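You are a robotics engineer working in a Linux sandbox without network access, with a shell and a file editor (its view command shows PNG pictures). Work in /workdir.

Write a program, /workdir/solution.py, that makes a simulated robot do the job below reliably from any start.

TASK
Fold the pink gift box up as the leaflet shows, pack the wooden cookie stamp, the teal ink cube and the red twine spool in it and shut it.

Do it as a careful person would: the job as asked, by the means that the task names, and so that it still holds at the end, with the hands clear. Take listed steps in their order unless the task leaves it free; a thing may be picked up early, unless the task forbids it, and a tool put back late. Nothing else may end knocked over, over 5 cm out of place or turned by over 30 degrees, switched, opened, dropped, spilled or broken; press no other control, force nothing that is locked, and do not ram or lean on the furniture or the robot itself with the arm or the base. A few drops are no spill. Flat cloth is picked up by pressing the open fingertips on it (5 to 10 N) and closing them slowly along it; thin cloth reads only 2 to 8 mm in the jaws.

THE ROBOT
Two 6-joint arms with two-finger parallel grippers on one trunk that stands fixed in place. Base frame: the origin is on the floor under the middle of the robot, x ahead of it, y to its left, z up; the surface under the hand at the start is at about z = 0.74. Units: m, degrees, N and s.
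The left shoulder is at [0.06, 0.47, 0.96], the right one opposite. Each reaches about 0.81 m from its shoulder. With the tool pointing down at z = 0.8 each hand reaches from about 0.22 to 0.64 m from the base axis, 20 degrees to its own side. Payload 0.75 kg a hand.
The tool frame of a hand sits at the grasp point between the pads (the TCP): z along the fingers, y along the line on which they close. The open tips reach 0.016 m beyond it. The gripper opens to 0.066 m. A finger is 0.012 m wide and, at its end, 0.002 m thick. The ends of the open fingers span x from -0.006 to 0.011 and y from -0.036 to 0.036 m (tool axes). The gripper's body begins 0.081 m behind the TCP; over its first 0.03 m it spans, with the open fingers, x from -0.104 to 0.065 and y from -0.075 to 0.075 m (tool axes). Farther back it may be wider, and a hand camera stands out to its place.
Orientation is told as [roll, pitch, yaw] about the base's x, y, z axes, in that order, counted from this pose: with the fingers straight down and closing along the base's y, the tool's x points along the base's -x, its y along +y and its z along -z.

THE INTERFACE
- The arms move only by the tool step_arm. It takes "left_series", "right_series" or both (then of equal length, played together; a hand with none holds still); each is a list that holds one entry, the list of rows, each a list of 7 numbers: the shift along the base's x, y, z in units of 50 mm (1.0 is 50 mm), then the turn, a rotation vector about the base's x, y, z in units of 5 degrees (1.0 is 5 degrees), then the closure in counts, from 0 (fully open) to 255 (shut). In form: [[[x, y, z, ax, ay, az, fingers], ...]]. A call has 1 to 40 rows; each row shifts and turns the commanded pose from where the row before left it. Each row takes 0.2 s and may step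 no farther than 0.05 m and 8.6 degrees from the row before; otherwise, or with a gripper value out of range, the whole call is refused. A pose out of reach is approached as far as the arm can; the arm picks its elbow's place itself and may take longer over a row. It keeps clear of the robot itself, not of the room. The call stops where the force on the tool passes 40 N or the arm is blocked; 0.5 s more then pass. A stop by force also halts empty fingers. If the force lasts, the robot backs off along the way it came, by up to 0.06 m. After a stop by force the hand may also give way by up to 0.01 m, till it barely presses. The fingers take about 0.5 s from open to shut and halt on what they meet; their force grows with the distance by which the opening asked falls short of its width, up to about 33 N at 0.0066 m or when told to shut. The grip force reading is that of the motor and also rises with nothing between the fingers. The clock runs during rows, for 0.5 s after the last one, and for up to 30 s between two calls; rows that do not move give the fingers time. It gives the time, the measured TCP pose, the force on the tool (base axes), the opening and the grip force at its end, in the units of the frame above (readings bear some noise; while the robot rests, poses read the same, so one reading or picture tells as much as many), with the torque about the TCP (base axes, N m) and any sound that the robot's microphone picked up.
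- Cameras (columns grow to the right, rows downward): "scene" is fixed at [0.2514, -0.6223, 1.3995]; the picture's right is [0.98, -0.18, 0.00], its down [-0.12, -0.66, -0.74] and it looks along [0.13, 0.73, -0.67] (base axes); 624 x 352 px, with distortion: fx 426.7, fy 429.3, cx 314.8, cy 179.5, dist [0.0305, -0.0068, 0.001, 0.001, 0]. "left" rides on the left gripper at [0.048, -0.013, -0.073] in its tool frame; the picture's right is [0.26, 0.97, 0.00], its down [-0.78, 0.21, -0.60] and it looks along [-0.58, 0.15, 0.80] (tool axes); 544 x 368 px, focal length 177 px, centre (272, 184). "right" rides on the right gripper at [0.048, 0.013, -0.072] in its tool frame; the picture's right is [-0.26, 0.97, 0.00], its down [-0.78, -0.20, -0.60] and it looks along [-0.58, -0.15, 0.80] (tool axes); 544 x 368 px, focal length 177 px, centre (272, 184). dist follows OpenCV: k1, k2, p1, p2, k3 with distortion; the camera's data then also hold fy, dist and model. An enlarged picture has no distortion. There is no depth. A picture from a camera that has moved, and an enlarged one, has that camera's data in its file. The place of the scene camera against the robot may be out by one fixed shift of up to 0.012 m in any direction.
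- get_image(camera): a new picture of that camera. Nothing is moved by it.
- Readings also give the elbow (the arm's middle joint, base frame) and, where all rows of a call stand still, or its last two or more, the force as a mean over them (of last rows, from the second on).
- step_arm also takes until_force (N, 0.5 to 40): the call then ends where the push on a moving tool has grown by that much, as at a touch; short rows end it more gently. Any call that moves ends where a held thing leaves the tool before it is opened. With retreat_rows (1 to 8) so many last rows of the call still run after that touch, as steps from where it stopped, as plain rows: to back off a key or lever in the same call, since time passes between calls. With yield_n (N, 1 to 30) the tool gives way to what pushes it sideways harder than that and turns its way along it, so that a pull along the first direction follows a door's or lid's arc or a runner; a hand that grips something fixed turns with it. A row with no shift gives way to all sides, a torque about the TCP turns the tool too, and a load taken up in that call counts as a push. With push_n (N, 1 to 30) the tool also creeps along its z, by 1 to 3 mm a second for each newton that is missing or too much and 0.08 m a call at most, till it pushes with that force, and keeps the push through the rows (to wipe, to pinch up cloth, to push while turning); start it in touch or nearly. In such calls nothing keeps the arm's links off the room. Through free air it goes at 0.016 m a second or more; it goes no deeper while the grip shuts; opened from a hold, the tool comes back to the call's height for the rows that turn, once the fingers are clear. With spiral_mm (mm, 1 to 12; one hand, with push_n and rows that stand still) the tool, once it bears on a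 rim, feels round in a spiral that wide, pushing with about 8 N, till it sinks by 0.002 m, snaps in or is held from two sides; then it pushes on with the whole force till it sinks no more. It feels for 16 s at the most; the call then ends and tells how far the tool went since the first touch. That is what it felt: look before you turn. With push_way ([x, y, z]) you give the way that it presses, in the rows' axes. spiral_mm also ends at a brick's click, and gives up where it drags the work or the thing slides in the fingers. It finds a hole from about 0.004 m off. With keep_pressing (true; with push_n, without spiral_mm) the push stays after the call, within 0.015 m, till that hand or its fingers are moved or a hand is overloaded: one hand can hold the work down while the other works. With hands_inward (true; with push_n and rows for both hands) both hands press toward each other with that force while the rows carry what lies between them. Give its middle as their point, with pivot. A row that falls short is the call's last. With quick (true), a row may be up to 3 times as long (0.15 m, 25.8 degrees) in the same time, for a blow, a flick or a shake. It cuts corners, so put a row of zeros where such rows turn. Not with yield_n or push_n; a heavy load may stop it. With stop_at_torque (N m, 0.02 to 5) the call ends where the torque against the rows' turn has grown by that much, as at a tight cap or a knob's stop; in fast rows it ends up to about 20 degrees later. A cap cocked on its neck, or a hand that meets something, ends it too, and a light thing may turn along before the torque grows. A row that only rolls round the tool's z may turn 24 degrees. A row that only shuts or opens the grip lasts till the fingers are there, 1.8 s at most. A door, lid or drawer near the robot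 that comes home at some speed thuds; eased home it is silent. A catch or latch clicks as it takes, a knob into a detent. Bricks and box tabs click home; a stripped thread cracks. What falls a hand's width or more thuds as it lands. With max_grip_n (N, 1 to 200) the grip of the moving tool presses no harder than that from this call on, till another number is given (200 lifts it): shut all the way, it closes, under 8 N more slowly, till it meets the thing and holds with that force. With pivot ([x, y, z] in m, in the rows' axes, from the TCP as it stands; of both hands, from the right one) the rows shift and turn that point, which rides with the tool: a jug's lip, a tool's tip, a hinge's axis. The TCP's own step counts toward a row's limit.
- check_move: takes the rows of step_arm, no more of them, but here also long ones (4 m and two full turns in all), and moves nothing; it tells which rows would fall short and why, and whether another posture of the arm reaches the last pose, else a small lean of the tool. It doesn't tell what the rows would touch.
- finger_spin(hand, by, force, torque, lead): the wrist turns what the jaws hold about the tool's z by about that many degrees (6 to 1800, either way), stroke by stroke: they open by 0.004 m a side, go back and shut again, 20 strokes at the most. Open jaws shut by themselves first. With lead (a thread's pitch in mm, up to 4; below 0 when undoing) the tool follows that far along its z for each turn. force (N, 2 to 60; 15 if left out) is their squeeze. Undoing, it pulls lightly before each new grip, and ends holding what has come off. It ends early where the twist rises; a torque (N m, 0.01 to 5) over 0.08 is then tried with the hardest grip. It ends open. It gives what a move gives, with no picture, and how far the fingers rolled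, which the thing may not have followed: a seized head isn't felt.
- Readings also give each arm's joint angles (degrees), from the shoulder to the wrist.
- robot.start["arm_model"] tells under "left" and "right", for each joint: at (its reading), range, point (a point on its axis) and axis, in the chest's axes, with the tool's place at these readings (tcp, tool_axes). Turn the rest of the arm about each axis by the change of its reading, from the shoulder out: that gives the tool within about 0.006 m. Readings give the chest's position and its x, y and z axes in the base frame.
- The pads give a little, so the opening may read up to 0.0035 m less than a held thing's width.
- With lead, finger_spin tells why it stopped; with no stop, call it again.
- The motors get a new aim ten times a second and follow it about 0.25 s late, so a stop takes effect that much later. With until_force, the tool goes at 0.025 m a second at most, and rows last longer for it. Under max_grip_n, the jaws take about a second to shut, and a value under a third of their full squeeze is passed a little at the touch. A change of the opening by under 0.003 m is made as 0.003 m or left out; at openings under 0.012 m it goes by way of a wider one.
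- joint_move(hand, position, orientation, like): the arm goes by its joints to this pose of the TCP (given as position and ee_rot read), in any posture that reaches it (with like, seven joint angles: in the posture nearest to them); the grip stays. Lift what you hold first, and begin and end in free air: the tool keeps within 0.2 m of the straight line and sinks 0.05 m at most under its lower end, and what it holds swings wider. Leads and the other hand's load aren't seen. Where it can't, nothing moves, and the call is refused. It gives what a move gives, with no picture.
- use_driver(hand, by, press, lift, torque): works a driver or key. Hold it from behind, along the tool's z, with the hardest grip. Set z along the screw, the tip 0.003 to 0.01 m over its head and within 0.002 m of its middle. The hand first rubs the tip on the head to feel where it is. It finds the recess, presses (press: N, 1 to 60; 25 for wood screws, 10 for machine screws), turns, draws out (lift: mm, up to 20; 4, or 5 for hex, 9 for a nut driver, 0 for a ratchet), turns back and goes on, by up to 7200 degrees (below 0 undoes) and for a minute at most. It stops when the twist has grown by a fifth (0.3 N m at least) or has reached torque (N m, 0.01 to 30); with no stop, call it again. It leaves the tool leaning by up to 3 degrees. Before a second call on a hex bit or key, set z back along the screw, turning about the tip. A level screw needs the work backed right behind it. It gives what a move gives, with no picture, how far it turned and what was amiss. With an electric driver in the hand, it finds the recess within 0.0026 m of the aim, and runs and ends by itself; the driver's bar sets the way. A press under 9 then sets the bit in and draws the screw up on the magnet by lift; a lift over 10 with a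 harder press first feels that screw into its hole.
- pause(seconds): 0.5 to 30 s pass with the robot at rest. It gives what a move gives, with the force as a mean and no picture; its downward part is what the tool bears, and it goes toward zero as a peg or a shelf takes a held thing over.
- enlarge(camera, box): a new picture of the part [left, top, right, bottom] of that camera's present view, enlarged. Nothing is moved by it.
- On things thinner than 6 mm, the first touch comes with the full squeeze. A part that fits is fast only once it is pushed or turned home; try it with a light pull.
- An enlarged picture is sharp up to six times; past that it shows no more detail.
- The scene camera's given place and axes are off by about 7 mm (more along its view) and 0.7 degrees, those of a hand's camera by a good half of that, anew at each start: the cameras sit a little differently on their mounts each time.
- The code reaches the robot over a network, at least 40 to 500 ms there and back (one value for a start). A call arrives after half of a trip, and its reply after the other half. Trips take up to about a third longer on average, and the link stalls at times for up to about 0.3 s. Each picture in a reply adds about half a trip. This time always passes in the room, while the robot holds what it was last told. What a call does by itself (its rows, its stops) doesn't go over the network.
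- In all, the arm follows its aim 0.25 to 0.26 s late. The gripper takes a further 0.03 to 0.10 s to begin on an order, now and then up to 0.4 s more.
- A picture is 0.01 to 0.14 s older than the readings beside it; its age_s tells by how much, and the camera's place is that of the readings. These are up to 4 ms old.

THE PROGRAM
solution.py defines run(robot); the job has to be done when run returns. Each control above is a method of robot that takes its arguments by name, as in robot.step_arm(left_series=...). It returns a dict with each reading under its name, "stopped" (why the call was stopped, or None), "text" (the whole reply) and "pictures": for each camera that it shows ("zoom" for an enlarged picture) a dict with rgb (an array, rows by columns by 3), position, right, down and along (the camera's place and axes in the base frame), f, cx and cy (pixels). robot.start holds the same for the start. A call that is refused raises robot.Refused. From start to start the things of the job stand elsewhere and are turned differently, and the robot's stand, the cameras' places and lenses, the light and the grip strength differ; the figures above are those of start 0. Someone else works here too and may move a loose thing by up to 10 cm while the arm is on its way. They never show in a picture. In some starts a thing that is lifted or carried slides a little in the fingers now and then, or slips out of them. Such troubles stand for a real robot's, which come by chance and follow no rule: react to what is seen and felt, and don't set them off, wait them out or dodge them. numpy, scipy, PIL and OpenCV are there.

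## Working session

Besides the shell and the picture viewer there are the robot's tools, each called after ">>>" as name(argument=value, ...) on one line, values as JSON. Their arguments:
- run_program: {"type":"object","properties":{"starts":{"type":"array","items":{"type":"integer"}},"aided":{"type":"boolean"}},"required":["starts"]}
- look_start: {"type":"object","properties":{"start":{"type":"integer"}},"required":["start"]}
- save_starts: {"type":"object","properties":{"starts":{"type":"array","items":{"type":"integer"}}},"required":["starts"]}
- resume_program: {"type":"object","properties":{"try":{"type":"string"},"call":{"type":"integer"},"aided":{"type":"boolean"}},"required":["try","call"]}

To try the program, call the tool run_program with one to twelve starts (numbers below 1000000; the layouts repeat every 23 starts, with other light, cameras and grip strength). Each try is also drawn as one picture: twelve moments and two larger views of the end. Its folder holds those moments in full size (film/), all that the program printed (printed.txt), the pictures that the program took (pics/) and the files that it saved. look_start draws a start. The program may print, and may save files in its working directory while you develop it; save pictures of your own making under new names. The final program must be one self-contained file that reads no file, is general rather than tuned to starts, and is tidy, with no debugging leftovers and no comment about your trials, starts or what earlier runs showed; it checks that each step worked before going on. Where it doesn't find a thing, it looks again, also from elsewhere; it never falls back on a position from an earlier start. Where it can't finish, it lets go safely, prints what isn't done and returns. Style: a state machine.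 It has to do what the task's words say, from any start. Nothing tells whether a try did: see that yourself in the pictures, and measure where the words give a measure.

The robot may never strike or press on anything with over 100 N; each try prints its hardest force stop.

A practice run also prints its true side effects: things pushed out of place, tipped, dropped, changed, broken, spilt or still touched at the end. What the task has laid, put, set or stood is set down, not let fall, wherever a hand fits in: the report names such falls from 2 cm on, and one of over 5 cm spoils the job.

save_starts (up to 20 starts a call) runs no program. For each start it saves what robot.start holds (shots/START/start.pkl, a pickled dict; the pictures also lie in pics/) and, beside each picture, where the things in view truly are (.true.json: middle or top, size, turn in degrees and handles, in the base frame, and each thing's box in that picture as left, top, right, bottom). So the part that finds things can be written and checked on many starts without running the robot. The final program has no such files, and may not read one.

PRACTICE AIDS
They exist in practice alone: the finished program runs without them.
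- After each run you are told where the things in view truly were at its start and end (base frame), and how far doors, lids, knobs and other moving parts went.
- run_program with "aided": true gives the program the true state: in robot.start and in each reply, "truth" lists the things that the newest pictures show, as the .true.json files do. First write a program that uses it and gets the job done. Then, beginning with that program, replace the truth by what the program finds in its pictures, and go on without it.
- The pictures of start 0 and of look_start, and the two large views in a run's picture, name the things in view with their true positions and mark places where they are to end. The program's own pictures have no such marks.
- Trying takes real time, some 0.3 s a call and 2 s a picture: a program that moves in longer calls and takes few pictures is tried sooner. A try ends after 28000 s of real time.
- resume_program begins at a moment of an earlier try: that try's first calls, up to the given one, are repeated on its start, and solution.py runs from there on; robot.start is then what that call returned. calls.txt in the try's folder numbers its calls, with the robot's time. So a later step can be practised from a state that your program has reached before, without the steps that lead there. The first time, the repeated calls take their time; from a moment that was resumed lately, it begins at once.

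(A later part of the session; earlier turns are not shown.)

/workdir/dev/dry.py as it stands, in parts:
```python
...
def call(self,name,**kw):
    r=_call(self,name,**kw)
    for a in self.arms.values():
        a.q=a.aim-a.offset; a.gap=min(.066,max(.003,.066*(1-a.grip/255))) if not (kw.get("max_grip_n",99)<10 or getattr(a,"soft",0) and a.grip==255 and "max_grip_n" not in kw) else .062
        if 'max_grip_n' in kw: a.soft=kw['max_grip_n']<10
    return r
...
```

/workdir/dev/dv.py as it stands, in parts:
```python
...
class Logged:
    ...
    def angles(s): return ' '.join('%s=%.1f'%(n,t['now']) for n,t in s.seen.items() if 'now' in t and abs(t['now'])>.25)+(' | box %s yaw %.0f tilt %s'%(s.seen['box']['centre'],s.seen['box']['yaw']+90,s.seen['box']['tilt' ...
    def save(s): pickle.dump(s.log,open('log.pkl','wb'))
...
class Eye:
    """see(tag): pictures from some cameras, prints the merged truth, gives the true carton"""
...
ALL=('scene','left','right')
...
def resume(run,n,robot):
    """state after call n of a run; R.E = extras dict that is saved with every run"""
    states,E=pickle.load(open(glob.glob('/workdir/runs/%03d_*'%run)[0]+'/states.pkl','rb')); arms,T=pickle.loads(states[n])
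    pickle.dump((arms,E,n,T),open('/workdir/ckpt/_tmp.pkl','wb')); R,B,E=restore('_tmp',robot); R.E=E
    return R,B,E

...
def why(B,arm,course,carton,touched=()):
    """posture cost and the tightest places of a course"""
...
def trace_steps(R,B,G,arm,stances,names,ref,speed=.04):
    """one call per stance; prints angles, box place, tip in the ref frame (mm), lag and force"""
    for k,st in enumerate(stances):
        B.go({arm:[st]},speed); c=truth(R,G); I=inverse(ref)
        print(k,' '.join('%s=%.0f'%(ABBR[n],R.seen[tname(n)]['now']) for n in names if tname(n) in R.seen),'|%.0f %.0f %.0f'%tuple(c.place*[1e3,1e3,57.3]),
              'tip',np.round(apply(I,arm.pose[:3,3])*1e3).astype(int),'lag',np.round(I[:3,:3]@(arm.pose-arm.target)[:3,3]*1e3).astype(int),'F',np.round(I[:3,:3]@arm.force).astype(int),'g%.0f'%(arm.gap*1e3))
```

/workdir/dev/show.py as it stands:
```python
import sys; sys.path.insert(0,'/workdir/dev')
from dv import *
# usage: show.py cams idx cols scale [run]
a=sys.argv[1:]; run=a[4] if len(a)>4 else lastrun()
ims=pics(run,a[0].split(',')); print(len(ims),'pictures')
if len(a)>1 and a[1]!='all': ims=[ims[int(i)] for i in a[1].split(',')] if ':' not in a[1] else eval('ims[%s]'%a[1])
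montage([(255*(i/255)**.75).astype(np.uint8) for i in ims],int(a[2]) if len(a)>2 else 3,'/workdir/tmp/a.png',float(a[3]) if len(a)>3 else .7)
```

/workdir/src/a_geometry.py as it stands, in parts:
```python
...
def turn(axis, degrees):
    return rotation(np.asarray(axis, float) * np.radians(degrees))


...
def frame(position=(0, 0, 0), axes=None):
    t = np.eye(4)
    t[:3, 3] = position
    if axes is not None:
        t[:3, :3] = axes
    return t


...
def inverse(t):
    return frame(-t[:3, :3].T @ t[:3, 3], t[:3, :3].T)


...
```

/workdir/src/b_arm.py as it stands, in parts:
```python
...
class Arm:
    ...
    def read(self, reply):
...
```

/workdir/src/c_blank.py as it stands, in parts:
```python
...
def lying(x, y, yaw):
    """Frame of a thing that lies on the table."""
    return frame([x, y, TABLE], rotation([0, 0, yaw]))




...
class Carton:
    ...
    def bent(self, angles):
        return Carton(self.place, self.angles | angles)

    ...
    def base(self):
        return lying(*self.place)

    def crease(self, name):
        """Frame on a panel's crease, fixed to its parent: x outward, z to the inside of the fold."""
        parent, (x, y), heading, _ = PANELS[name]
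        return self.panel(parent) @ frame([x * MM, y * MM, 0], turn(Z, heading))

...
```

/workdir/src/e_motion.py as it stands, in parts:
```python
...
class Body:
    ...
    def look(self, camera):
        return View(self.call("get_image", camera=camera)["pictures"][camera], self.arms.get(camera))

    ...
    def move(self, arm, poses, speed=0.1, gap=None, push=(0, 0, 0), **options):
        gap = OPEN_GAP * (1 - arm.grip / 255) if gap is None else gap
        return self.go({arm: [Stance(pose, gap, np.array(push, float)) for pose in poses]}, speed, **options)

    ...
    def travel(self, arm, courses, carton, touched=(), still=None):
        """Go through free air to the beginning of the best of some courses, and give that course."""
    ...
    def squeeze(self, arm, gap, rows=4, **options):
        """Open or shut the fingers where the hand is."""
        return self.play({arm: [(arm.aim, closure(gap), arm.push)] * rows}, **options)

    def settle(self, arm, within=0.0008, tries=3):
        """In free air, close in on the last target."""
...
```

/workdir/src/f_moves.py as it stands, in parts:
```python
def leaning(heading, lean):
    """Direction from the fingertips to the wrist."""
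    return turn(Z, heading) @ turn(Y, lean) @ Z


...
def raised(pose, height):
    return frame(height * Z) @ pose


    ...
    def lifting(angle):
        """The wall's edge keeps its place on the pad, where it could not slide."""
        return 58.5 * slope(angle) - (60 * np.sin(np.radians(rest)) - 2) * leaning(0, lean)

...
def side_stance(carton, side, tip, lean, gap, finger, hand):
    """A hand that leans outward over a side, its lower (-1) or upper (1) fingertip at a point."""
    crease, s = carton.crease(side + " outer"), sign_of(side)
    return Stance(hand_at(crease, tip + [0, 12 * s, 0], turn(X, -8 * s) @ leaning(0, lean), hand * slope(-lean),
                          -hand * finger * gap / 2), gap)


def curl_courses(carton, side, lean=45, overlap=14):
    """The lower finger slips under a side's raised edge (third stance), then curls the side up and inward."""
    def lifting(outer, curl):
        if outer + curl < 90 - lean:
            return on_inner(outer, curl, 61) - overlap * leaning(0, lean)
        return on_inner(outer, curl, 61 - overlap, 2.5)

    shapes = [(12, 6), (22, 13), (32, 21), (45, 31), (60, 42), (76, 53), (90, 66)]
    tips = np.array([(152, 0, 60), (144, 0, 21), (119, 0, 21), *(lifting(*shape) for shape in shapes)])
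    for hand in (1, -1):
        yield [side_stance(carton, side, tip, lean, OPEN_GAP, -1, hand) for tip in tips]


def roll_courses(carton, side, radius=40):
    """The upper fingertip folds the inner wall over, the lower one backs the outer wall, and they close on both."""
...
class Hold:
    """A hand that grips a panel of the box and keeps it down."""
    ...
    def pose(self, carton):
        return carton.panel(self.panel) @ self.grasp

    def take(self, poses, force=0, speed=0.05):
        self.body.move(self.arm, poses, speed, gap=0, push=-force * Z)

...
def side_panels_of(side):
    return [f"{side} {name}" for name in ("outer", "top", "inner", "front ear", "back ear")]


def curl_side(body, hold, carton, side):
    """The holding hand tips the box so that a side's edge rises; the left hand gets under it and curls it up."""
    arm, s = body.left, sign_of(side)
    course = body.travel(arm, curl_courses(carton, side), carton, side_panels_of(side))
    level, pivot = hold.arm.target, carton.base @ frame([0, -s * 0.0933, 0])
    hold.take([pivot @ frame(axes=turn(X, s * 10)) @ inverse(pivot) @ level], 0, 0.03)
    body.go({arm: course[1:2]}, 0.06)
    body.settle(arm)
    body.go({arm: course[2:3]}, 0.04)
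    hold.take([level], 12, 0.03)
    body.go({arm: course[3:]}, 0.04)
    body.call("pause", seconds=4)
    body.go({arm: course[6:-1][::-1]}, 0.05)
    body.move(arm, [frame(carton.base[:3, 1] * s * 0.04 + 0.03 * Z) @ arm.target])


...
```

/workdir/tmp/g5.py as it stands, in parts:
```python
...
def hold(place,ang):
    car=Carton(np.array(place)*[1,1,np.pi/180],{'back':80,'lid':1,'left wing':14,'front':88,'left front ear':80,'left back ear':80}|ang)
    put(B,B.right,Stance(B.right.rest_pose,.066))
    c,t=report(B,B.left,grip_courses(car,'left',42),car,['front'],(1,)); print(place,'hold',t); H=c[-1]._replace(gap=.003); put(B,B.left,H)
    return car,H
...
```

```bash
cd /workdir; cat > solution.py <<'E'
import sys; sys.path.insert(0,'/workdir/dev')
from dv import *
def run(robot):
    R,B,E=resume(42,228,robot); see=Eye(R,B,E['G']); D=np.array([1,1,np.pi/180])
    try:
        L,Rt=B.left,B.right; box=lying(.373,.236,np.radians(-31.2)); sc=R.start['pictures']['scene'] if 'scene' in R.start.get('pictures',{}) else None
        up=Rt.target; pivot=box@frame([0,-.0933,0])
        for a in(0,-3,-5,-7,-10):
            B.move(Rt,[pivot@frame(axes=turn(X,a))@inverse(pivot)@up],.03,gap=0)
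            B.look('left'); t=R.seen.get('Linner',{}); print(a,t.get('centre'),t.get('now'),R.seen.get('Louter',{}).get('now'),L.force)
    finally: R.save()
E
python3 dev/dry.py | tail -1
```

```text
dry ok 0.0s rows 7
```

>>> resume_program(try="042_start16", call=228, aided=true)

```text
start 16: the program ran to its end; ended at 379 s after 10 calls; force stops 0; side effects: gift box lid is still touched; gift box left inner is still touched; picture: runs/043_start16/film.png
truly, at the start (base frame, m): pink gift box middle [0.382, 0.183, 0.741], turned -91.0 degrees; wooden cookie stamp middle [0.462, -0.18, 0.753], turned 105.0 degrees; pink gift box inside top [0.386, 0.183, 0.743], turned -91.0 degrees; teal ink cube middle [0.389, -0.199, 0.753], turned 105.0 degrees; red twine spool middle [0.317, -0.219, 0.753], turned 105.0 degrees; pink gift box front wall middle [0.292, 0.184, 0.741], turned to 0.0 degrees (shut 90.0, open 0.0); narrow kit tray middle [0.389, -0.199, 0.745], turned 105.0 degrees; pink gift box right front ear middle [0.292, 0.068, 0.741], turned to -0.0 degrees (shut 90.0, open 0.0); pink gift box right outer wall middle [0.381, 0.058, 0.741], turned to -0.0 degrees (shut 90.0, open 0.0); pink gift box right wall top middle [0.38, 0.023, 0.741], turned to 0.0 degrees (shut 90.0, open 0.0); pink gift box back wall middle [0.473, 0.182, 0.741], turned to -0.0 degrees (shut 90.0, open 0.0); pink gift box left front ear middle [0.294, 0.3, 0.741], turned to -0.0 degrees (shut 90.0, open 0.0); pink gift box right inner wall middle [0.38, -0.011, 0.741], turned to 0.0 degrees (shut 90.0, open 0.0); pink gift box right back ear middle [0.47, 0.066, 0.741], turned to 0.0 degrees (shut 90.0, open 0.0); pink gift box left outer wall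 middle [0.383, 0.308, 0.741], turned to -0.0 degrees (shut 90.0, open 0.0); pink gift box left wall top middle [0.384, 0.343, 0.741], turned to 0.0 degrees (shut 90.0, open 0.0)
truly, at the end (base frame, m): pink gift box middle [0.371, 0.235, 0.745], turned -121.0 degrees; wooden cookie stamp middle [0.462, -0.18, 0.753], turned 105.0 degrees; teal ink cube middle [0.389, -0.199, 0.753], turned 105.0 degrees; red twine spool middle [0.317, -0.219, 0.753], turned 105.0 degrees; pink gift box right lid wing middle [0.372, 0.116, 0.869], turned to 0.0 degrees (shut 90.0, open 0.0); pink gift box left inner wall middle [0.471, 0.399, 0.759], turned to 4.8 degrees (shut 90.0, open 0.0); pink gift box left wall top middle [0.454, 0.371, 0.749], turned to 5.3 degrees (shut 90.0, open 0.0); pink gift box lid middle [0.427, 0.206, 0.865], turned to 1.8 degrees (shut 90.0, open 0.0); pink gift box right back ear middle [0.363, 0.105, 0.779], turned to -1.0 degrees (shut 90.0, open 0.0); pink gift box left outer wall middle [0.436, 0.342, 0.745], turned to 8.5 degrees (shut 90.0, open 0.0); pink gift box back wall middle [0.423, 0.204, 0.776], turned to 87.1 degrees (shut 90.0, open 0.0); pink gift box left front ear middle [0.391, 0.335, 0.773], turned to 79.7 degrees (shut 90.0, open 0.0); pink gift box tuck flap middle [0.43, 0.207, 0.95], turned to 0.1 degrees (shut 90.0, open 0.0); pink gift box left back ear middle [0.447, 0.294, 0.773], turned to 92.5 degrees (shut 90.0, open 0.0); pink gift box left lid wing middle [0.477, 0.298, 0.862], turned to 13.6 degrees (shut 90.0, open 0.0); pink gift box right outer wall middle [0.306, 0.128, 0.749], turned to 0.8 degrees (shut 90.0, open 0.0)
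truly, parts that move: pink gift box front wall turns from 90 (shut) to 0 (open) degrees: 0 at the start, 0 to 90.9 on the way, 87.5 at the end; pink gift box right front ear turns from 90 (shut) to 0 (open) degrees: -0 at the start, -33.2 to -0 on the way, -33.2 at the end; pink gift box right outer wall turns from 90 (shut) to 0 (open) degrees: -0 at the start, -0 to 2.5 on the way, 0.8 at the end; pink gift box right wall top turns from 90 (shut) to 0 (open) degrees: 0 at the start, -0.3 to 5.1 on the way, 5.1 at the end; pink gift box back wall turns from 90 (shut) to 0 (open) degrees: -0 at the start, -0 to 87.7 on the way, 87.1 at the end; pink gift box left front ear turns from 90 (shut) to 0 (open) degrees: -0 at the start, -33.2 to 138.6 on the way, 79.7 at the end; pink gift box right inner wall turns from 90 (shut) to 0 (open) degrees: 0 at the start, 0 to 0.3 on the way, 0.1 at the end; pink gift box right back ear turns from 90 (shut) to 0 (open) degrees: 0 at the start, -1.2 to 0 on the way, -1 at the end
0 [0.473, 0.397, 0.794] 1.0 0.1 [ 8.6  1.6 -5.2]
-3 [0.47, 0.396, 0.762] 1.0 0.7 [ 8.4  1.9 -5.2]
-5 [0.47, 0.395, 0.76] 1.8 4.9 [ 8.4  1.3 -5. ]
-7 [0.47, 0.395, 0.758] 3.1 7.2 [ 7.4  1.9 -5.1]
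-10 [0.471, 0.399, 0.759] 4.8 8.5 [ 6.8  2.7 -4.7]
```

```bash
cd /workdir; python3 dev/show.py left 0,2,3,4 2 1
```

```text
5 pictures
```

View /workdir/tmp/a.png

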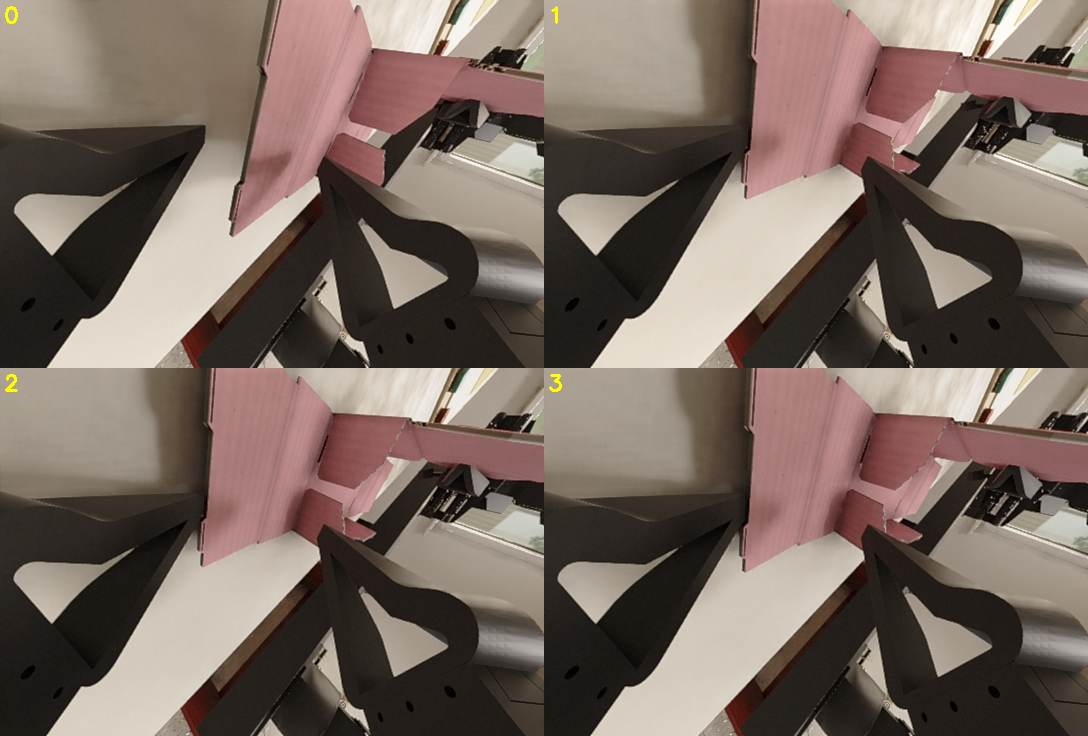

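```bash
cd /workdir; python3 - <<'E'
s=open('src/f_moves.py').read()
s=s.replace("lean=45, overlap=14","lean=45, overlap=22").replace("(144, 0, 21), (119, 0, 21), *(lifting(*shape)","(144, 0, 18), *(lifting(*shape)")
s=s.replace("body.go({arm: course[6:-1][::-1]}, 0.05)\n    body.move(arm, [frame(carton.base","body.go({arm: course[5:-1][::-1]}, 0.05)\n    body.move(arm, [frame(carton.base")
open('src/f_moves.py','w').write(s)
E
cat > solution.py <<'E'
import sys; sys.path.insert(0,'/workdir/dev')
from dv import *
def run(robot):
    R,B,E=resume(42,221,robot); see=Eye(R,B,E['G']); D=np.array([1,1,np.pi/180])
    try:
        L,Rt=B.left,B.right
        car=see('start',ALL,True); hold=Hold(B,Rt,car,'lid')
        curl_side(B,hold,car,'left'); see.expect=car.bent({'left outer':50,'left top':23}); car=see('curled',ALL)
        if car.angles['left outer']<30: return
        course=B.travel(L,roll_courses(car,'left'),car,side_panels_of('left'))
        B.go({L:course[1:2]},.06); B.settle(L); B.look('left')
        trace_steps(R,B,E['G'],L,course[2:],['left outer','left top','left inner','front','back','left front ear','left back ear'],car.crease('left outer'))
        B.squeeze(L,0,8,max_grip_n=200); print(R.log[-1][2]['text'][-300:]); see(('shut',L.gap),ALL)
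        B.call('pause',seconds=2); B.squeeze(L,.04,4); see('open',ALL)
    finally: R.save()
E
python3 dev/dry.py | tail -1
```

```text
dry ok 0.2s rows 114
```

>>> resume_program(try="042_start16", call=221, aided=true)

```text
start 16: the program ran to its end; ended at 423 s after 46 calls; force stops 0; side effects: gift box lid is still touched; gift box left inner is still touched; picture: runs/044_start16/film.png
truly, at the start (base frame, m): pink gift box middle [0.382, 0.183, 0.741], turned -91.0 degrees; wooden cookie stamp middle [0.462, -0.18, 0.753], turned 105.0 degrees; pink gift box inside top [0.386, 0.183, 0.743], turned -91.0 degrees; teal ink cube middle [0.389, -0.199, 0.753], turned 105.0 degrees; red twine spool middle [0.317, -0.219, 0.753], turned 105.0 degrees; pink gift box front wall middle [0.292, 0.184, 0.741], turned to 0.0 degrees (shut 90.0, open 0.0); narrow kit tray middle [0.389, -0.199, 0.745], turned 105.0 degrees; pink gift box right front ear middle [0.292, 0.068, 0.741], turned to -0.0 degrees (shut 90.0, open 0.0); pink gift box right outer wall middle [0.381, 0.058, 0.741], turned to -0.0 degrees (shut 90.0, open 0.0); pink gift box right wall top middle [0.38, 0.023, 0.741], turned to 0.0 degrees (shut 90.0, open 0.0); pink gift box back wall middle [0.473, 0.182, 0.741], turned to -0.0 degrees (shut 90.0, open 0.0); pink gift box left front ear middle [0.294, 0.3, 0.741], turned to -0.0 degrees (shut 90.0, open 0.0); pink gift box right inner wall middle [0.38, -0.011, 0.741], turned to 0.0 degrees (shut 90.0, open 0.0); pink gift box right back ear middle [0.47, 0.066, 0.741], turned to 0.0 degrees (shut 90.0, open 0.0); pink gift box left outer wall middle [0.383, 0.308, 0.741], turned to -0.0 degrees (shut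 90.0, open 0.0); pink gift box left wall top middle [0.384, 0.343, 0.741], turned to 0.0 degrees (shut 90.0, open 0.0)
truly, at the end (base frame, m): pink gift box middle [0.375, 0.239, 0.741], turned -123.0 degrees; wooden cookie stamp middle [0.462, -0.18, 0.753], turned 105.0 degrees; pink gift box inside top [0.378, 0.237, 0.743], turned -123.0 degrees; teal ink cube middle [0.389, -0.199, 0.753], turned 105.0 degrees; red twine spool middle [0.317, -0.219, 0.753], turned 105.0 degrees; pink gift box left outer wall middle [0.425, 0.318, 0.773], turned to 89.0 degrees (shut 90.0, open 0.0); pink gift box left inner wall middle [0.416, 0.303, 0.781], turned to 108.5 degrees (shut 90.0, open 0.0); pink gift box left wall top middle [0.424, 0.316, 0.807], turned to 47.1 degrees (shut 90.0, open 0.0); pink gift box left front ear middle [0.393, 0.335, 0.775], turned to 89.4 degrees (shut 90.0, open 0.0); pink gift box right lid wing middle [0.376, 0.113, 0.862], turned to 1.5 degrees (shut 90.0, open 0.0); pink gift box left back ear middle [0.455, 0.295, 0.775], turned to 89.3 degrees (shut 90.0, open 0.0); pink gift box lid middle [0.434, 0.201, 0.861], turned to 6.8 degrees (shut 90.0, open 0.0); pink gift box right back ear middle [0.366, 0.107, 0.771], turned to -1.4 degrees (shut 90.0, open 0.0); pink gift box front wall middle [0.322, 0.273, 0.772], turned to 83.3 degrees (shut 90.0, open 0.0); pink gift box left lid wing middle [0.483, 0.293, 0.862], turned to 20.0 degrees (shut 90.0, open 0.0); pink gift box back wall middle [0.428, 0.205, 0.773], turned to 81.5 degrees (shut 90.0, open 0.0)
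truly, parts that move: pink gift box front wall turns from 90 (shut) to 0 (open) degrees: 0 at the start, 0 to 90.9 on the way, 83.3 at the end; pink gift box right front ear turns from 90 (shut) to 0 (open) degrees: -0 at the start, -33.2 to -0 on the way, -33.2 at the end; pink gift box right outer wall turns from 90 (shut) to 0 (open) degrees: -0 at the start, -0 to 2.5 on the way, 0.8 at the end; pink gift box right wall top turns from 90 (shut) to 0 (open) degrees: 0 at the start, -0.3 to 4.8 on the way, 1.2 at the end; pink gift box back wall turns from 90 (shut) to 0 (open) degrees: -0 at the start, -0 to 87.7 on the way, 81.5 at the end; pink gift box left front ear turns from 90 (shut) to 0 (open) degrees: -0 at the start, -33.2 to 138.6 on the way, 89.4 at the end; pink gift box right inner wall turns from 90 (shut) to 0 (open) degrees: 0 at the start, 0 to 0.3 on the way, 0.1 at the end; pink gift box right back ear turns from 90 (shut) to 0 (open) degrees: 0 at the start, -1.4 to 0 on the way, -1.4 at the end
[224] start B=87 lid=2 Lfe=80 Lbe=93 Lw=14 |373 236 -31.2 
[237] curled B=76 lid=13 Lfe=82 Lo=50 Li=-14 Lw=20 |372 238 -32.8 tilt1
0 Lo=61 Lt=1 Li=-14 B=76 Lfe=84 Lbe=93 |372 238 -33 tip [110  12  60] lag [ 0  0 -1] F [ 4 -7 -4] g66
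1 Lo=71 Lt=2 Li=-12 B=76 Lfe=86 Lbe=93 |372 238 -33 tip [87 12 80] lag [-1  0 -1] F [ 6 -6 -4] g66
2 Lo=82 Lt=3 Li=-10 B=76 Lfe=88 Lbe=93 |372 238 -33 tip [59 12 91] lag [ 0  0 -1] F [ 6 -7 -2] g66
3 Lo=90 Lt=6 Li=-6 B=76 Lfe=90 Lbe=93 |372 238 -33 tip [32 12 92] lag [1 0 0] F [ 5 -6 -3] g66
4 Lo=91 Lt=16 Li=22 F=83 B=76 Lfe=100 Lbe=94 |372 238 -33 tip [ 9 11 82] lag [ 5 -1  1] F [ 5 -3 -1] g66
5 Lo=92 Lt=52 Li=25 F=83 B=76 Lfe=105 Lbe=98 |372 238 -33 tip [-10  11  63] lag [ 3 -1  1] F [ 2 -1  5] g66
6 Lo=90 Lt=64 Li=34 F=83 B=77 Lfe=90 Lbe=98 |372 238 -33 tip [-20  11  54] lag [ 2 -1  2] F [ 2 -2  6] g50
7 Lo=91 Lt=60 Li=48 F=83 B=77 Lfe=92 Lbe=97 |372 238 -33 tip [-21  10  48] lag [ 0 -2  2] F [ 4 -5  1] g47
8 Lo=90 Lt=57 Li=60 F=83 B=77 Lfe=90 Lbe=96 |372 238 -33 tip [-21   9  44] lag [-1 -3  3] F [ 2 -4  0] g44
9 Lo=90 Lt=54 Li=73 F=83 B=77 Lfe=90 Lbe=95 |372 238 -33 tip [-20   9  40] lag [-2 -3  3] F [ 3 -5  1] g40
10 Lo=90 Lt=51 Li=86 F=83 B=77 Lfe=90 Lbe=92 |372 239 -33 tip [-18   9  36] lag [-2 -3  3] F [ 2 -5  0] g36
  [255] stopped: stopped in row 1 (left hand): the held thing left the tool; the commanded pose is now the measured one
11 Lo=89 Lt=44 Li=101 F=83 B=77 Lfe=89 Lbe=89 |372 238 -32 tip [-15   9  34] lag [0 0 0] F [-1  0  1] g31
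12 Lo=89 Lt=44 Li=108 F=83 B=78 Lfe=89 Lbe=89 |374 238 -33 tip [-11   6  33] lag [-1 -6  7] F [-2  0 10] g25
13 Lo=90 Lt=47 Li=113 F=83 B=78 Lfe=90 Lbe=89 |374 238 -33 tip [-9  5 32] lag [-2 -7  8] F [-2  0 12] g20
14 Lo=90 Lt=50 Li=116 F=83 B=79 Lfe=90 Lbe=90 |375 238 -33 tip [-7  4 32] lag [-4 -8  9] F [-2 -3  5] g16
: 0.0018
right_gripper_force: 33.7
right_joint angles: [64.3, 53.9, 0.0, 77.6, 6.4, -32.7, -3.9]
right_elbow: [0.1799, -0.2201, 1.089]
left joints allow a turn about the tool's z of: [340.0, -10.0]
chest position: [0.0, -0.0001, 0.9601]
chest axes: [[1.0, 0.0, 0.0], [0.0, 1.0, 0.0], [0.0, 0.0, 1.0]]
[262] ('shut', 0.008) F=83 B=80 lid=8 Lfe=90 Lbe=90 Lo=90 Lt=56 Li=123 |374 238 -33.0 
[267] open Lt=47 Li=108 |375 238 -32.9
```

```bash
cd /workdir; cat > solution.py <<'E'
import sys; sys.path.insert(0,'/workdir/dev')
from dv import *
def run(robot):
    R,B,E=resume(42,221,robot); see=Eye(R,B,E['G']); D=np.array([1,1,np.pi/180])
    try:
        L,Rt=B.left,B.right
        car=see('start',ALL,True); hold=Hold(B,Rt,car,'lid'); up=car
        hold.take([hold.pose(car.bent({'back':80,'lid':-3}))],12,.03); car=see('lean',ALL)
        curl_side(B,hold,car,'left'); see.expect=car.bent({'left outer':50,'left top':23}); car=see('curled',ALL)
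        if car.angles['left outer']<30: return
        course=B.travel(L,roll_courses(car,'left'),car,side_panels_of('left'))
        B.go({L:course[1:2]},.06); B.settle(L); B.go({L:course[2:6]},.04)
        hold.take([hold.pose(up.bent({'back':94,'lid':-4}))],12,.03); see('upright',ALL[::-1]); B.look('left')
        trace_steps(R,B,E['G'],L,course[6:],['left outer','left top','left inner','front','back','left front ear','left back ear'],car.crease('left outer'))
        B.squeeze(L,0,8,max_grip_n=200); print(R.log[-1][2]['text'][:200]); see(('shut',L.gap),ALL)
        B.call('pause',seconds=2); B.squeeze(L,.04,4); see('open',ALL)
    finally: R.save()
E
python3 dev/dry.py | tail -1
```

```text
dry ok 0.2s rows 122
```

>>> resume_program(try="042_start16", call=221, aided=true)

```text
start 16: the program ran to its end; ended at 427 s after 51 calls; force stops 0; side effects: gift box lid is still touched; gift box left inner is still touched; gift box left dust is still touched; picture: runs/045_start16/film.png
truly, at the start (base frame, m): pink gift box middle [0.382, 0.183, 0.741], turned -91.0 degrees; wooden cookie stamp middle [0.462, -0.18, 0.753], turned 105.0 degrees; pink gift box inside top [0.386, 0.183, 0.743], turned -91.0 degrees; teal ink cube middle [0.389, -0.199, 0.753], turned 105.0 degrees; red twine spool middle [0.317, -0.219, 0.753], turned 105.0 degrees; pink gift box front wall middle [0.292, 0.184, 0.741], turned to 0.0 degrees (shut 90.0, open 0.0); narrow kit tray middle [0.389, -0.199, 0.745], turned 105.0 degrees; pink gift box right front ear middle [0.292, 0.068, 0.741], turned to -0.0 degrees (shut 90.0, open 0.0); pink gift box right outer wall middle [0.381, 0.058, 0.741], turned to -0.0 degrees (shut 90.0, open 0.0);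 pink gift box right wall top middle [0.38, 0.023, 0.741], turned to 0.0 degrees (shut 90.0, open 0.0); pink gift box back wall middle [0.473, 0.182, 0.741], turned to -0.0 degrees (shut 90.0, open 0.0); pink gift box left front ear middle [0.294, 0.3, 0.741], turned to -0.0 degrees (shut 90.0, open 0.0); pink gift box right inner wall middle [0.38, -0.011, 0.741], turned to 0.0 degrees (shut 90.0, open 0.0); pink gift box right back ear middle [0.47, 0.066, 0.741], turned to 0.0 degrees (shut 90.0, open 0.0); pink gift box left outer wall middle [0.383, 0.308, 0.741], turned to -0.0 degrees (shut 90.0, open 0.0); pink gift box left wall top middle [0.384, 0.343, 0.741], turned to 0.0 degrees (shut 90.0, open 0.0)
truly, at the end (base frame, m): pink gift box middle [0.371, 0.243, 0.742], turned -125.0 degrees; wooden cookie stamp middle [0.462, -0.18, 0.753], turned 105.0 degrees; pink gift box inside top [0.374, 0.241, 0.743], turned -125.0 degrees; teal ink cube middle [0.389, -0.199, 0.753], turned 105.0 degrees; red twine spool middle [0.317, -0.219, 0.753], turned 105.0 degrees; pink gift box left wall top middle [0.423, 0.318, 0.804], turned to 95.7 degrees (shut 90.0, open 0.0); pink gift box left outer wall middle [0.425, 0.32, 0.773], turned to 89.0 degrees (shut 90.0, open 0.0); pink gift box left inner wall middle [0.415, 0.306, 0.775], turned to 63.9 degrees (shut 90.0, open 0.0); pink gift box right lid wing middle [0.362, 0.121, 0.863], turned to 0.0 degrees (shut 90.0, open 0.0); pink gift box left front ear middle [0.394, 0.337, 0.773], turned to 89.4 degrees (shut 90.0, open 0.0); pink gift box left back ear middle [0.451, 0.297, 0.773], turned to 89.4 degrees (shut 90.0, open 0.0); pink gift box lid middle [0.422, 0.208, 0.862], turned to 4.1 degrees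 (shut 90.0, open 0.0); pink gift box left lid wing middle [0.476, 0.297, 0.862], turned to 18.3 degrees (shut 90.0, open 0.0); pink gift box right back ear middle [0.355, 0.113, 0.772], turned to -1.2 degrees (shut 90.0, open 0.0); pink gift box back wall middle [0.421, 0.208, 0.773], turned to 86.4 degrees (shut 90.0, open 0.0); pink gift box front wall middle [0.321, 0.278, 0.773], turned to 86.0 degrees (shut 90.0, open 0.0)
truly, parts that move: pink gift box front wall turns from 90 (shut) to 0 (open) degrees: 0 at the start, 0 to 86 on the way, 86 at the end; pink gift box right front ear turns from 90 (shut) to 0 (open) degrees: -0 at the start, -0 to -0 on the way, -0 at the end; pink gift box right outer wall turns from 90 (shut) to 0 (open) degrees: -0 at the start, -0 to 2.3 on the way, 0.7 at the end; pink gift box right wall top turns from 90 (shut) to 0 (open) degrees: 0 at the start, -0.1 to 4.7 on the way, 4.7 at the end; pink gift box back wall turns from 90 (shut) to 0 (open) degrees: -0 at the start, -0 to 86.9 on the way, 86.4 at the end; pink gift box left front ear turns from 90 (shut) to 0 (open) degrees: -0 at the start, -0 to 107.1 on the way, 89.4 at the end; pink gift box right inner wall turns from 90 (shut) to 0 (open) degrees: 0 at the start, 0 to 0 on the way, 0 at the end; pink gift box right back ear turns from 90 (shut) to 0 (open) degrees: 0 at the start, -1.2 to 0 on the way, -1.2 at the end
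[224] start B=87 lid=2 Lfe=80 Lbe=93 Lw=14 |373 236 -31.2 
[228] lean B=76 |374 236 -32.3 
[243] curled B=67 lid=8 Lfe=82 Lo=50 Lt=18 |366 240 -31.4 
[251] upright B=85 lid=5 Lfe=89 Lo=88 Lt=20 Li=2 |366 240 -31.5 
0 Lo=91 Lt=36 Li=9 F=84 B=85 Lfe=92 Lbe=93 |366 241 -31 tip [ 7 12 78] lag [6 0 1] F [ 4 -1  3] g66
1 Lo=91 Lt=67 Li=11 F=84 B=85 Lfe=92 Lbe=93 |366 241 -32 tip [-9 11 63] lag [ 4 -1  1] F [3 0 5] g66
2 Lo=90 Lt=84 Li=11 F=84 B=85 Lfe=90 Lbe=93 |366 241 -31 tip [-19  10  54] lag [ 3 -2  1] F [ 2 -1  4] g50
3 Lo=90 Lt=90 Li=14 F=84 B=85 Lfe=90 Lbe=93 |366 241 -31 tip [-19  11  48] lag [ 2 -1  1] F [ 4 -6  0] g47
4 Lo=90 Lt=94 Li=19 F=85 B=85 Lfe=90 Lbe=93 |366 241 -31 tip [-19  10  44] lag [ 1 -2  3] F [ 2 -4  1] g44
5 Lo=90 Lt=96 Li=28 F=86 B=86 Lfe=90 Lbe=92 |366 241 -32 tip [-18  10  39] lag [ 0 -2  3] F [ 1 -4  1] g40
6 Lo=90 Lt=98 Li=36 F=86 B=86 Lfe=90 Lbe=92 |366 241 -32 tip [-13   7  38] lag [ 3 -5  6] F [ 3 -3  5] g36
7 Lo=90 Lt=98 Li=50 F=86 B=86 Lfe=90 Lbe=91 |367 241 -32 tip [-7  4 37] lag [ 5 -8  8] F [ 4 -2 10] g30
8 Lo=89 Lt=98 Li=63 F=86 B=86 Lfe=89 Lbe=89 |368 241 -32 tip [-3  2 37] lag [  7 -10  11] F [ 4  0 17] g25
9 Lo=89 Lt=98 Li=64 F=86 B=86 Lfe=89 Lbe=89 |370 241 -34 tip [-4 -2 37] lag [  3 -14  13] F [ 3 -4 18] g20
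10 Lo=89 Lt=97 Li=64 F=86 B=86 Lfe=89 Lbe=89 |372 242 -35 tip [-3 -4 37] lag [  0 -16  14] F [ 2 -9 18] g19
t: 422.0
left_position: [0.4154, 0.3155, 0.7939]
left_ee_rot: [-0.4, -11.2, -27.5]
left_ft_force: [7.8, -2.9, 17.3]
left_mean force: [7.66, -2.74, 17.76]
left_wrist_torque: [-3.14, 2.29, 1.58]
left_fi
[267] ('shut', 0.0187) F=86 Lbe=89 Lt=96 Li=65 Lw=22 |372 242 -35.1 
[272] open Lw=18 |371 242 -35.1
```

```bash
cd /workdir; cat > solution.py <<'E'
import sys; sys.path.insert(0,'/workdir/dev')
from dv import *
def run(robot):
    R,B,E=resume(45,243,robot); see=Eye(R,B,E['G']); D=np.array([1,1,np.pi/180])
    try:
        L,Rt=B.left,B.right
        car=see('start',ALL,True); hold=Hold(B,Rt,car,'lid'); up=car.bent({'back':90,'lid':2})
        course=B.travel(L,roll_courses(car,'left'),up,side_panels_of('left')); print(why(B,L,course,up,side_panels_of('left')))
        B.go({L:course[1:2]},.06); B.settle(L); B.go({L:course[2:6]},.04)
        hold.take([hold.pose(up.bent({'back':94,'lid':0}))],12,.03); see('upright',ALL[::-1]); B.look('left')
        trace_steps(R,B,E['G'],L,course[6:],['left outer','left top','left inner','front','back'],car.crease('left outer'))
        B.squeeze(L,0,8,max_grip_n=200); print(R.log[-1][2].keys()); see(('shut',L.gap),ALL)
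        B.call('pause',seconds=2); B.squeeze(L,.04,4); see('open',ALL)
    finally: R.save()
E
python3 dev/dry.py | grep -v '^[0-9]'
```

```text
  cost 0.6 left ['left outer'] post 0.37 (d0.43 pitch28 slack6) left wing/cam@8:5
post 0.37 (d0.43 pitch28 slack6) left wing/cam@8:5
dict_keys(['left_gripper_force', 'right_gripper_force', 'text', 'stopped', 'pictures'])
dry ok 0.1s rows 60
```

>>> resume_program(try="045_start16", call=243, aided=true)

```text
start 16: the program ran to its end; ended at 425 s after 32 calls; force stops 0; side effects: gift box lid is still touched; gift box left inner is still touched; picture: runs/046_start16/film.png
truly, at the start (base frame, m): pink gift box middle [0.382, 0.183, 0.741], turned -91.0 degrees; wooden cookie stamp middle [0.462, -0.18, 0.753], turned 105.0 degrees; pink gift box inside top [0.386, 0.183, 0.743], turned -91.0 degrees; teal ink cube middle [0.389, -0.199, 0.753], turned 105.0 degrees; red twine spool middle [0.317, -0.219, 0.753], turned 105.0 degrees; pink gift box front wall middle [0.292, 0.184, 0.741], turned to 0.0 degrees (shut 90.0, open 0.0); narrow kit tray middle [0.389, -0.199, 0.745], turned 105.0 degrees; pink gift box right front ear middle [0.292, 0.068, 0.741], turned to -0.0 degrees (shut 90.0, open 0.0); pink gift box right outer wall middle [0.381, 0.058, 0.741], turned to -0.0 degrees (shut 90.0, open 0.0); pink gift box right wall top middle [0.38, 0.023, 0.741], turned to 0.0 degrees (shut 90.0, open 0.0); pink gift box back wall middle [0.473, 0.182, 0.741], turned to -0.0 degrees (shut 90.0, open 0.0); pink gift box left front ear middle [0.294, 0.3, 0.741], turned to -0.0 degrees (shut 90.0, open 0.0); pink gift box right inner wall middle [0.38, -0.011, 0.741], turned to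 0.0 degrees (shut 90.0, open 0.0); pink gift box right back ear middle [0.47, 0.066, 0.741], turned to 0.0 degrees (shut 90.0, open 0.0); pink gift box left outer wall middle [0.383, 0.308, 0.741], turned to -0.0 degrees (shut 90.0, open 0.0); pink gift box left wall top middle [0.384, 0.343, 0.741], turned to 0.0 degrees (shut 90.0, open 0.0)
truly, at the end (base frame, m): pink gift box middle [0.366, 0.243, 0.741], turned -122.0 degrees; wooden cookie stamp middle [0.462, -0.18, 0.753], turned 105.0 degrees; pink gift box inside top [0.369, 0.241, 0.743], turned -122.0 degrees; teal ink cube middle [0.389, -0.199, 0.753], turned 105.0 degrees; red twine spool middle [0.317, -0.219, 0.753], turned 105.0 degrees; pink gift box left outer wall middle [0.415, 0.323, 0.773], turned to 88.9 degrees (shut 90.0, open 0.0); pink gift box left inner wall middle [0.404, 0.305, 0.777], turned to 59.4 degrees (shut 90.0, open 0.0); pink gift box left front ear middle [0.383, 0.338, 0.773], turned to 89.4 degrees (shut 90.0, open 0.0); pink gift box left wall top middle [0.414, 0.32, 0.804], turned to 94.3 degrees (shut 90.0, open 0.0); pink gift box right lid wing middle [0.354, 0.126, 0.862], turned to 0.0 degrees (shut 90.0, open 0.0); pink gift box left back ear middle [0.44, 0.302, 0.771], turned to 89.5 degrees (shut 90.0, open 0.0); pink gift box lid middle [0.41, 0.215, 0.862], turned to 4.8 degrees (shut 90.0, open 0.0); pink gift box right back ear middle [0.355, 0.113, 0.772], turned to -1.2 degrees (shut 90.0, open 0.0); pink gift box front wall middle [0.314, 0.275, 0.773], turned to 86.0 degrees (shut 90.0, open 0.0); pink gift box left lid wing middle [0.461, 0.307, 0.862], turned to 11.3 degrees (shut 90.0, open 0.0); pink gift box back wall middle [0.415, 0.212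, 0.773], turned to 91.2 degrees (shut 90.0, open 0.0)
truly, parts that move: pink gift box front wall turns from 90 (shut) to 0 (open) degrees: 0 at the start, 0 to 86 on the way, 86 at the end; pink gift box right front ear turns from 90 (shut) to 0 (open) degrees: -0 at the start, -0 to -0 on the way, -0 at the end; pink gift box right outer wall turns from 90 (shut) to 0 (open) degrees: -0 at the start, -0 to 2.3 on the way, 0.7 at the end; pink gift box right wall top turns from 90 (shut) to 0 (open) degrees: 0 at the start, -0.1 to 4.7 on the way, 1.2 at the end; pink gift box back wall turns from 90 (shut) to 0 (open) degrees: -0 at the start, -0 to 91.2 on the way, 91.2 at the end; pink gift box left front ear turns from 90 (shut) to 0 (open) degrees: -0 at the start, -0 to 107.1 on the way, 89.4 at the end; pink gift box right inner wall turns from 90 (shut) to 0 (open) degrees: 0 at the start, 0 to 0 on the way, 0 at the end; pink gift box right back ear turns from 90 (shut) to 0 (open) degrees: 0 at the start, -1.2 to 0 on the way, -1.2 at the end
[246] start B=67 lid=8 Lfe=82 Lo=50 Lt=18 Lw=14 |366 240 -31.4 
post 0.35 (d0.44 pitch28 slack6) left wing/cam@8:5
[254] upright B=89 lid=5 Lfe=89 Lbe=93 Lo=89 Lt=20 Li=2 Lw=7 |366 240 -31.6 
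0 Lo=90 Lt=36 Li=10 F=84 B=90 |366 240 -32 tip [ 7 11 77] lag [ 6 -1  1] F [2 0 3] g66
1 Lo=90 Lt=66 Li=11 F=84 B=90 |366 240 -32 tip [-10  11  63] lag [ 4 -1  1] F [3 0 5] g66
2 Lo=90 Lt=84 Li=11 F=84 B=91 |366 241 -32 tip [-19  10  53] lag [ 3 -2  1] F [ 2 -2  4] g51
3 Lo=90 Lt=90 Li=15 F=84 B=91 |366 241 -32 tip [-19  10  48] lag [ 2 -2  1] F [ 3 -6  0] g48
4 Lo=90 Lt=93 Li=21 F=85 B=91 |366 241 -32 tip [-19  10  44] lag [ 0 -2  3] F [ 3 -5  0] g45
5 Lo=90 Lt=95 Li=29 F=85 B=91 |366 241 -32 tip [-18  10  39] lag [ 0 -2  3] F [ 0 -3  0] g42
6 Lo=90 Lt=98 Li=38 F=86 B=91 |366 241 -32 tip [-16  10  35] lag [ 0 -2  3] F [ 1 -2  3] g35
7 Lo=90 Lt=98 Li=47 F=86 B=91 |365 241 -31 tip [-14  10  31] lag [-1 -2  2] F [ 0 -1  6] g30
8 Lo=90 Lt=98 Li=61 F=86 B=91 |365 241 -31 tip [-11  11  26] lag [-1 -1  0] F [1 0 4] g22
9 Lo=90 Lt=98 Li=62 F=86 B=91 |365 241 -32 tip [-10  11  26] lag [-4 -1  2] F [ 0 -1 12] g21
10 Lo=90 Lt=98 Li=63 F=86 B=91 |365 241 -32 tip [-10  10  26] lag [-7 -2  3] F [-1  0 12] g21
dict_keys(['stopped', 'text', 't', 'left_position', 'left_ee_rot', 'left_ft_force', 'left_mean force', 'left_wrist_torque', 'left_finger_gap', 'left_gripper_force', 'left_joint angles', 'left_elbow', 'right_position', 'right_ee_rot', 'right_ft_force', 'right_mean force', 'right_wrist_torque', 'right_finger_gap', 'right_gripper_force', 'right_joint angles', 'right_elbow', "left joints allow a turn about the tool's z of", 'chest position', 'chest axes', 'truth', 'pictures'])
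[270] ('shut', 0.021) F=86 B=91 Lbe=90 Lt=98 Li=64 Lw=11 |365 241 -31.8 
[275] open Lt=94 Li=59 |366 241 -31.9
```

```bash
cd /workdir
cat >> src/f_moves.py <<'E'


def seat_courses(carton, side, overlap=12):
    """The upper finger's pad comes down on the ridge of a rolled side."""
    for lean, hand in product((50, 40), (1, -1)):
        yield [side_stance(carton, side, np.array([-6.5, 0, z]) - overlap * leaning(0, lean), lean, OPEN_GAP, 1, hand)
               for z in (100, 76, 66)]
E
cat > solution.py <<'E'
import sys; sys.path.insert(0,'/workdir/dev')
from dv import *
def run(robot):
    R,B,E=resume(44,267,robot); see=Eye(R,B,E['G']); D=np.array([1,1,np.pi/180])
    try:
        L,Rt=B.left,B.right
        car=see('start',ALL,True); hold=Hold(B,Rt,car,'lid'); up=car.bent({'back':90,'lid':2})
        B.move(L,[raised(L.target,.07)],.06,gap=.05)
        hold.take([hold.pose(car.bent({'back':94,'lid':0}))],12,.03); car=see('upright',ALL)
        course=B.travel(L,seat_courses(car,'left'),up,side_panels_of('left'))
        B.go({L:course[1:2]},.06); B.settle(L); B.look('left')
        N=['left outer','left top','left inner','front','back']; inward=-car.base[:3,1]
        trace_steps(R,B,E['G'],L,[course[2]]+[course[2]._replace(push=-f*Z+3*inward) for f in(6,12,18,24,30)],N,car.crease('left outer'),.02)
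        print([l[2]['text'][:120] for l in R.log[-6:] if 'click' in l[2]['text']])
        B.call('pause',seconds=1); B.go({L:course[1::-1]},.06); see('open',ALL)
    finally: R.save()
E
python3 dev/dry.py | grep -v '^[0-9]'
```

```text
[]
dry ok 0.1s rows 58
```

>>> resume_program(try="044_start16", call=267, aided=true)

```text
start 16: the program ran to its end; ended at 444 s after 22 calls; force stops 0; side effects: gift box lid is still touched; gift box left inner is still touched; picture: runs/047_start16/film.png
truly, at the start (base frame, m): pink gift box middle [0.382, 0.183, 0.741], turned -91.0 degrees; wooden cookie stamp middle [0.462, -0.18, 0.753], turned 105.0 degrees; pink gift box inside top [0.386, 0.183, 0.743], turned -91.0 degrees; teal ink cube middle [0.389, -0.199, 0.753], turned 105.0 degrees; red twine spool middle [0.317, -0.219, 0.753], turned 105.0 degrees; pink gift box front wall middle [0.292, 0.184, 0.741], turned to 0.0 degrees (shut 90.0, open 0.0); narrow kit tray middle [0.389, -0.199, 0.745], turned 105.0 degrees; pink gift box right front ear middle [0.292, 0.068, 0.741], turned to -0.0 degrees (shut 90.0, open 0.0); pink gift box right outer wall middle [0.381, 0.058, 0.741], turned to -0.0 degrees (shut 90.0, open 0.0); pink gift box right wall top middle [0.38, 0.023, 0.741], turned to 0.0 degrees (shut 90.0, open 0.0); pink gift box back wall middle [0.473, 0.182, 0.741], turned to -0.0 degrees (shut 90.0, open 0.0); pink gift box left front ear middle [0.294, 0.3, 0.741], turned to -0.0 degrees (shut 90.0, open 0.0); pink gift box right inner wall middle [0.38, -0.011, 0.741], turned to 0.0 degrees (shut 90.0, open 0.0); pink gift box right back ear middle [0.47, 0.066, 0.741], turned to 0.0 degrees (shut 90.0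, open 0.0); pink gift box left outer wall middle [0.383, 0.308, 0.741], turned to -0.0 degrees (shut 90.0, open 0.0); pink gift box left wall top middle [0.384, 0.343, 0.741], turned to 0.0 degrees (shut 90.0, open 0.0)
truly, at the end (base frame, m): pink gift box middle [0.366, 0.24, 0.743], turned -121.0 degrees; wooden cookie stamp middle [0.462, -0.18, 0.753], turned 105.0 degrees; pink gift box inside top [0.369, 0.238, 0.744], turned -121.0 degrees; teal ink cube middle [0.389, -0.199, 0.753], turned 105.0 degrees; red twine spool middle [0.317, -0.219, 0.753], turned 105.0 degrees; pink gift box left inner wall middle [0.433, 0.353, 0.799], turned to 73.6 degrees (shut 90.0, open 0.0); pink gift box right lid wing middle [0.359, 0.123, 0.865], turned to 1.5 degrees (shut 90.0, open 0.0); pink gift box left wall top middle [0.443, 0.37, 0.773], turned to 32.8 degrees (shut 90.0, open 0.0); pink gift box left lid wing middle [0.462, 0.306, 0.862], turned to 16.7 degrees (shut 90.0, open 0.0); pink gift box left front ear middle [0.383, 0.34, 0.774], turned to 79.7 degrees (shut 90.0, open 0.0); pink gift box left outer wall middle [0.428, 0.344, 0.756], turned to 28.0 degrees (shut 90.0, open 0.0); pink gift box lid middle [0.414, 0.213, 0.863], turned to 5.1 degrees (shut 90.0, open 0.0); pink gift box left back ear middle [0.441, 0.302, 0.772], turned to 86.4 degrees (shut 90.0, open 0.0); pink gift box right back ear middle [0.357, 0.11, 0.775], turned to -1.4 degrees (shut 90.0, open 0.0); pink gift box back wall middle [0.417, 0.21, 0.775], turned to 89.2 degrees (shut 90.0, open 0.0); pink gift box tuck flap middle [0.409, 0.217, 0.948], turned to 0.1 degrees (shut 90.0, open 0.0)
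truly, parts that move: pink gift box front wall turns from 90 (shut) to 0 (open) degrees: 0 at the start, 0 to 83.3 on the way, 83.3 at the end; pink gift box right front ear turns from 90 (shut) to 0 (open) degrees: -0 at the start, -0 to -0 on the way, -0 at the end; pink gift box right outer wall turns from 90 (shut) to 0 (open) degrees: -0 at the start, -0 to 2.5 on the way, 0.8 at the end; pink gift box right wall top turns from 90 (shut) to 0 (open) degrees: 0 at the start, 0 to 4.8 on the way, 1.2 at the end; pink gift box back wall turns from 90 (shut) to 0 (open) degrees: -0 at the start, -0 to 92.3 on the way, 89.2 at the end; pink gift box left front ear turns from 90 (shut) to 0 (open) degrees: -0 at the start, -0 to 107.1 on the way, 79.7 at the end; pink gift box right inner wall turns from 90 (shut) to 0 (open) degrees: 0 at the start, 0 to 0 on the way, 0 at the end; pink gift box right back ear turns from 90 (shut) to 0 (open) degrees: 0 at the start, -1.4 to 0 on the way, -1.4 at the end
[270] start F=83 B=82 lid=7 Lfe=89 Lbe=89 Lo=89 Lt=47 Li=108 Lw=20 |375 238 -32.9 
[275] upright B=87 Lfe=82 Lbe=86 Lo=51 Lt=31 Li=71 Lw=16 |369 239 -32.4 
0 Lo=15 Lt=47 Li=71 B=92 |370 236 -30 tip [35  8 42] lag [24 -4  7] F [8 6 6] g66
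1 Lo=13 Lt=45 Li=71 B=92 |370 236 -30 tip [36  9 40] lag [25 -3  4] F [13 -2  5] g66
2 Lo=9 Lt=45 Li=71 B=92 |369 235 -29 tip [35 12 35] lag [24  0 -1] F [11  0  5] g66
3 Lo=5 Lt=45 Li=71 B=92 |368 235 -28 tip [35 14 30] lag [24  2 -5] F [11 -2  3] g66
4 Lo=2 Lt=45 Li=71 B=92 |368 235 -28 tip [34 16 26] lag [24  4 -9] F [11 -2  4] g66
5 Lo=1 Lt=38 Li=71 B=92 |367 235 -28 tip [34 17 24] lag [ 23   5 -11] F [11 -2  6] g66
[]
[289] open B=89 lid=5 Lfe=80 Lo=28 Lt=33 Li=74 |366 240 -31.1 tilt1
```

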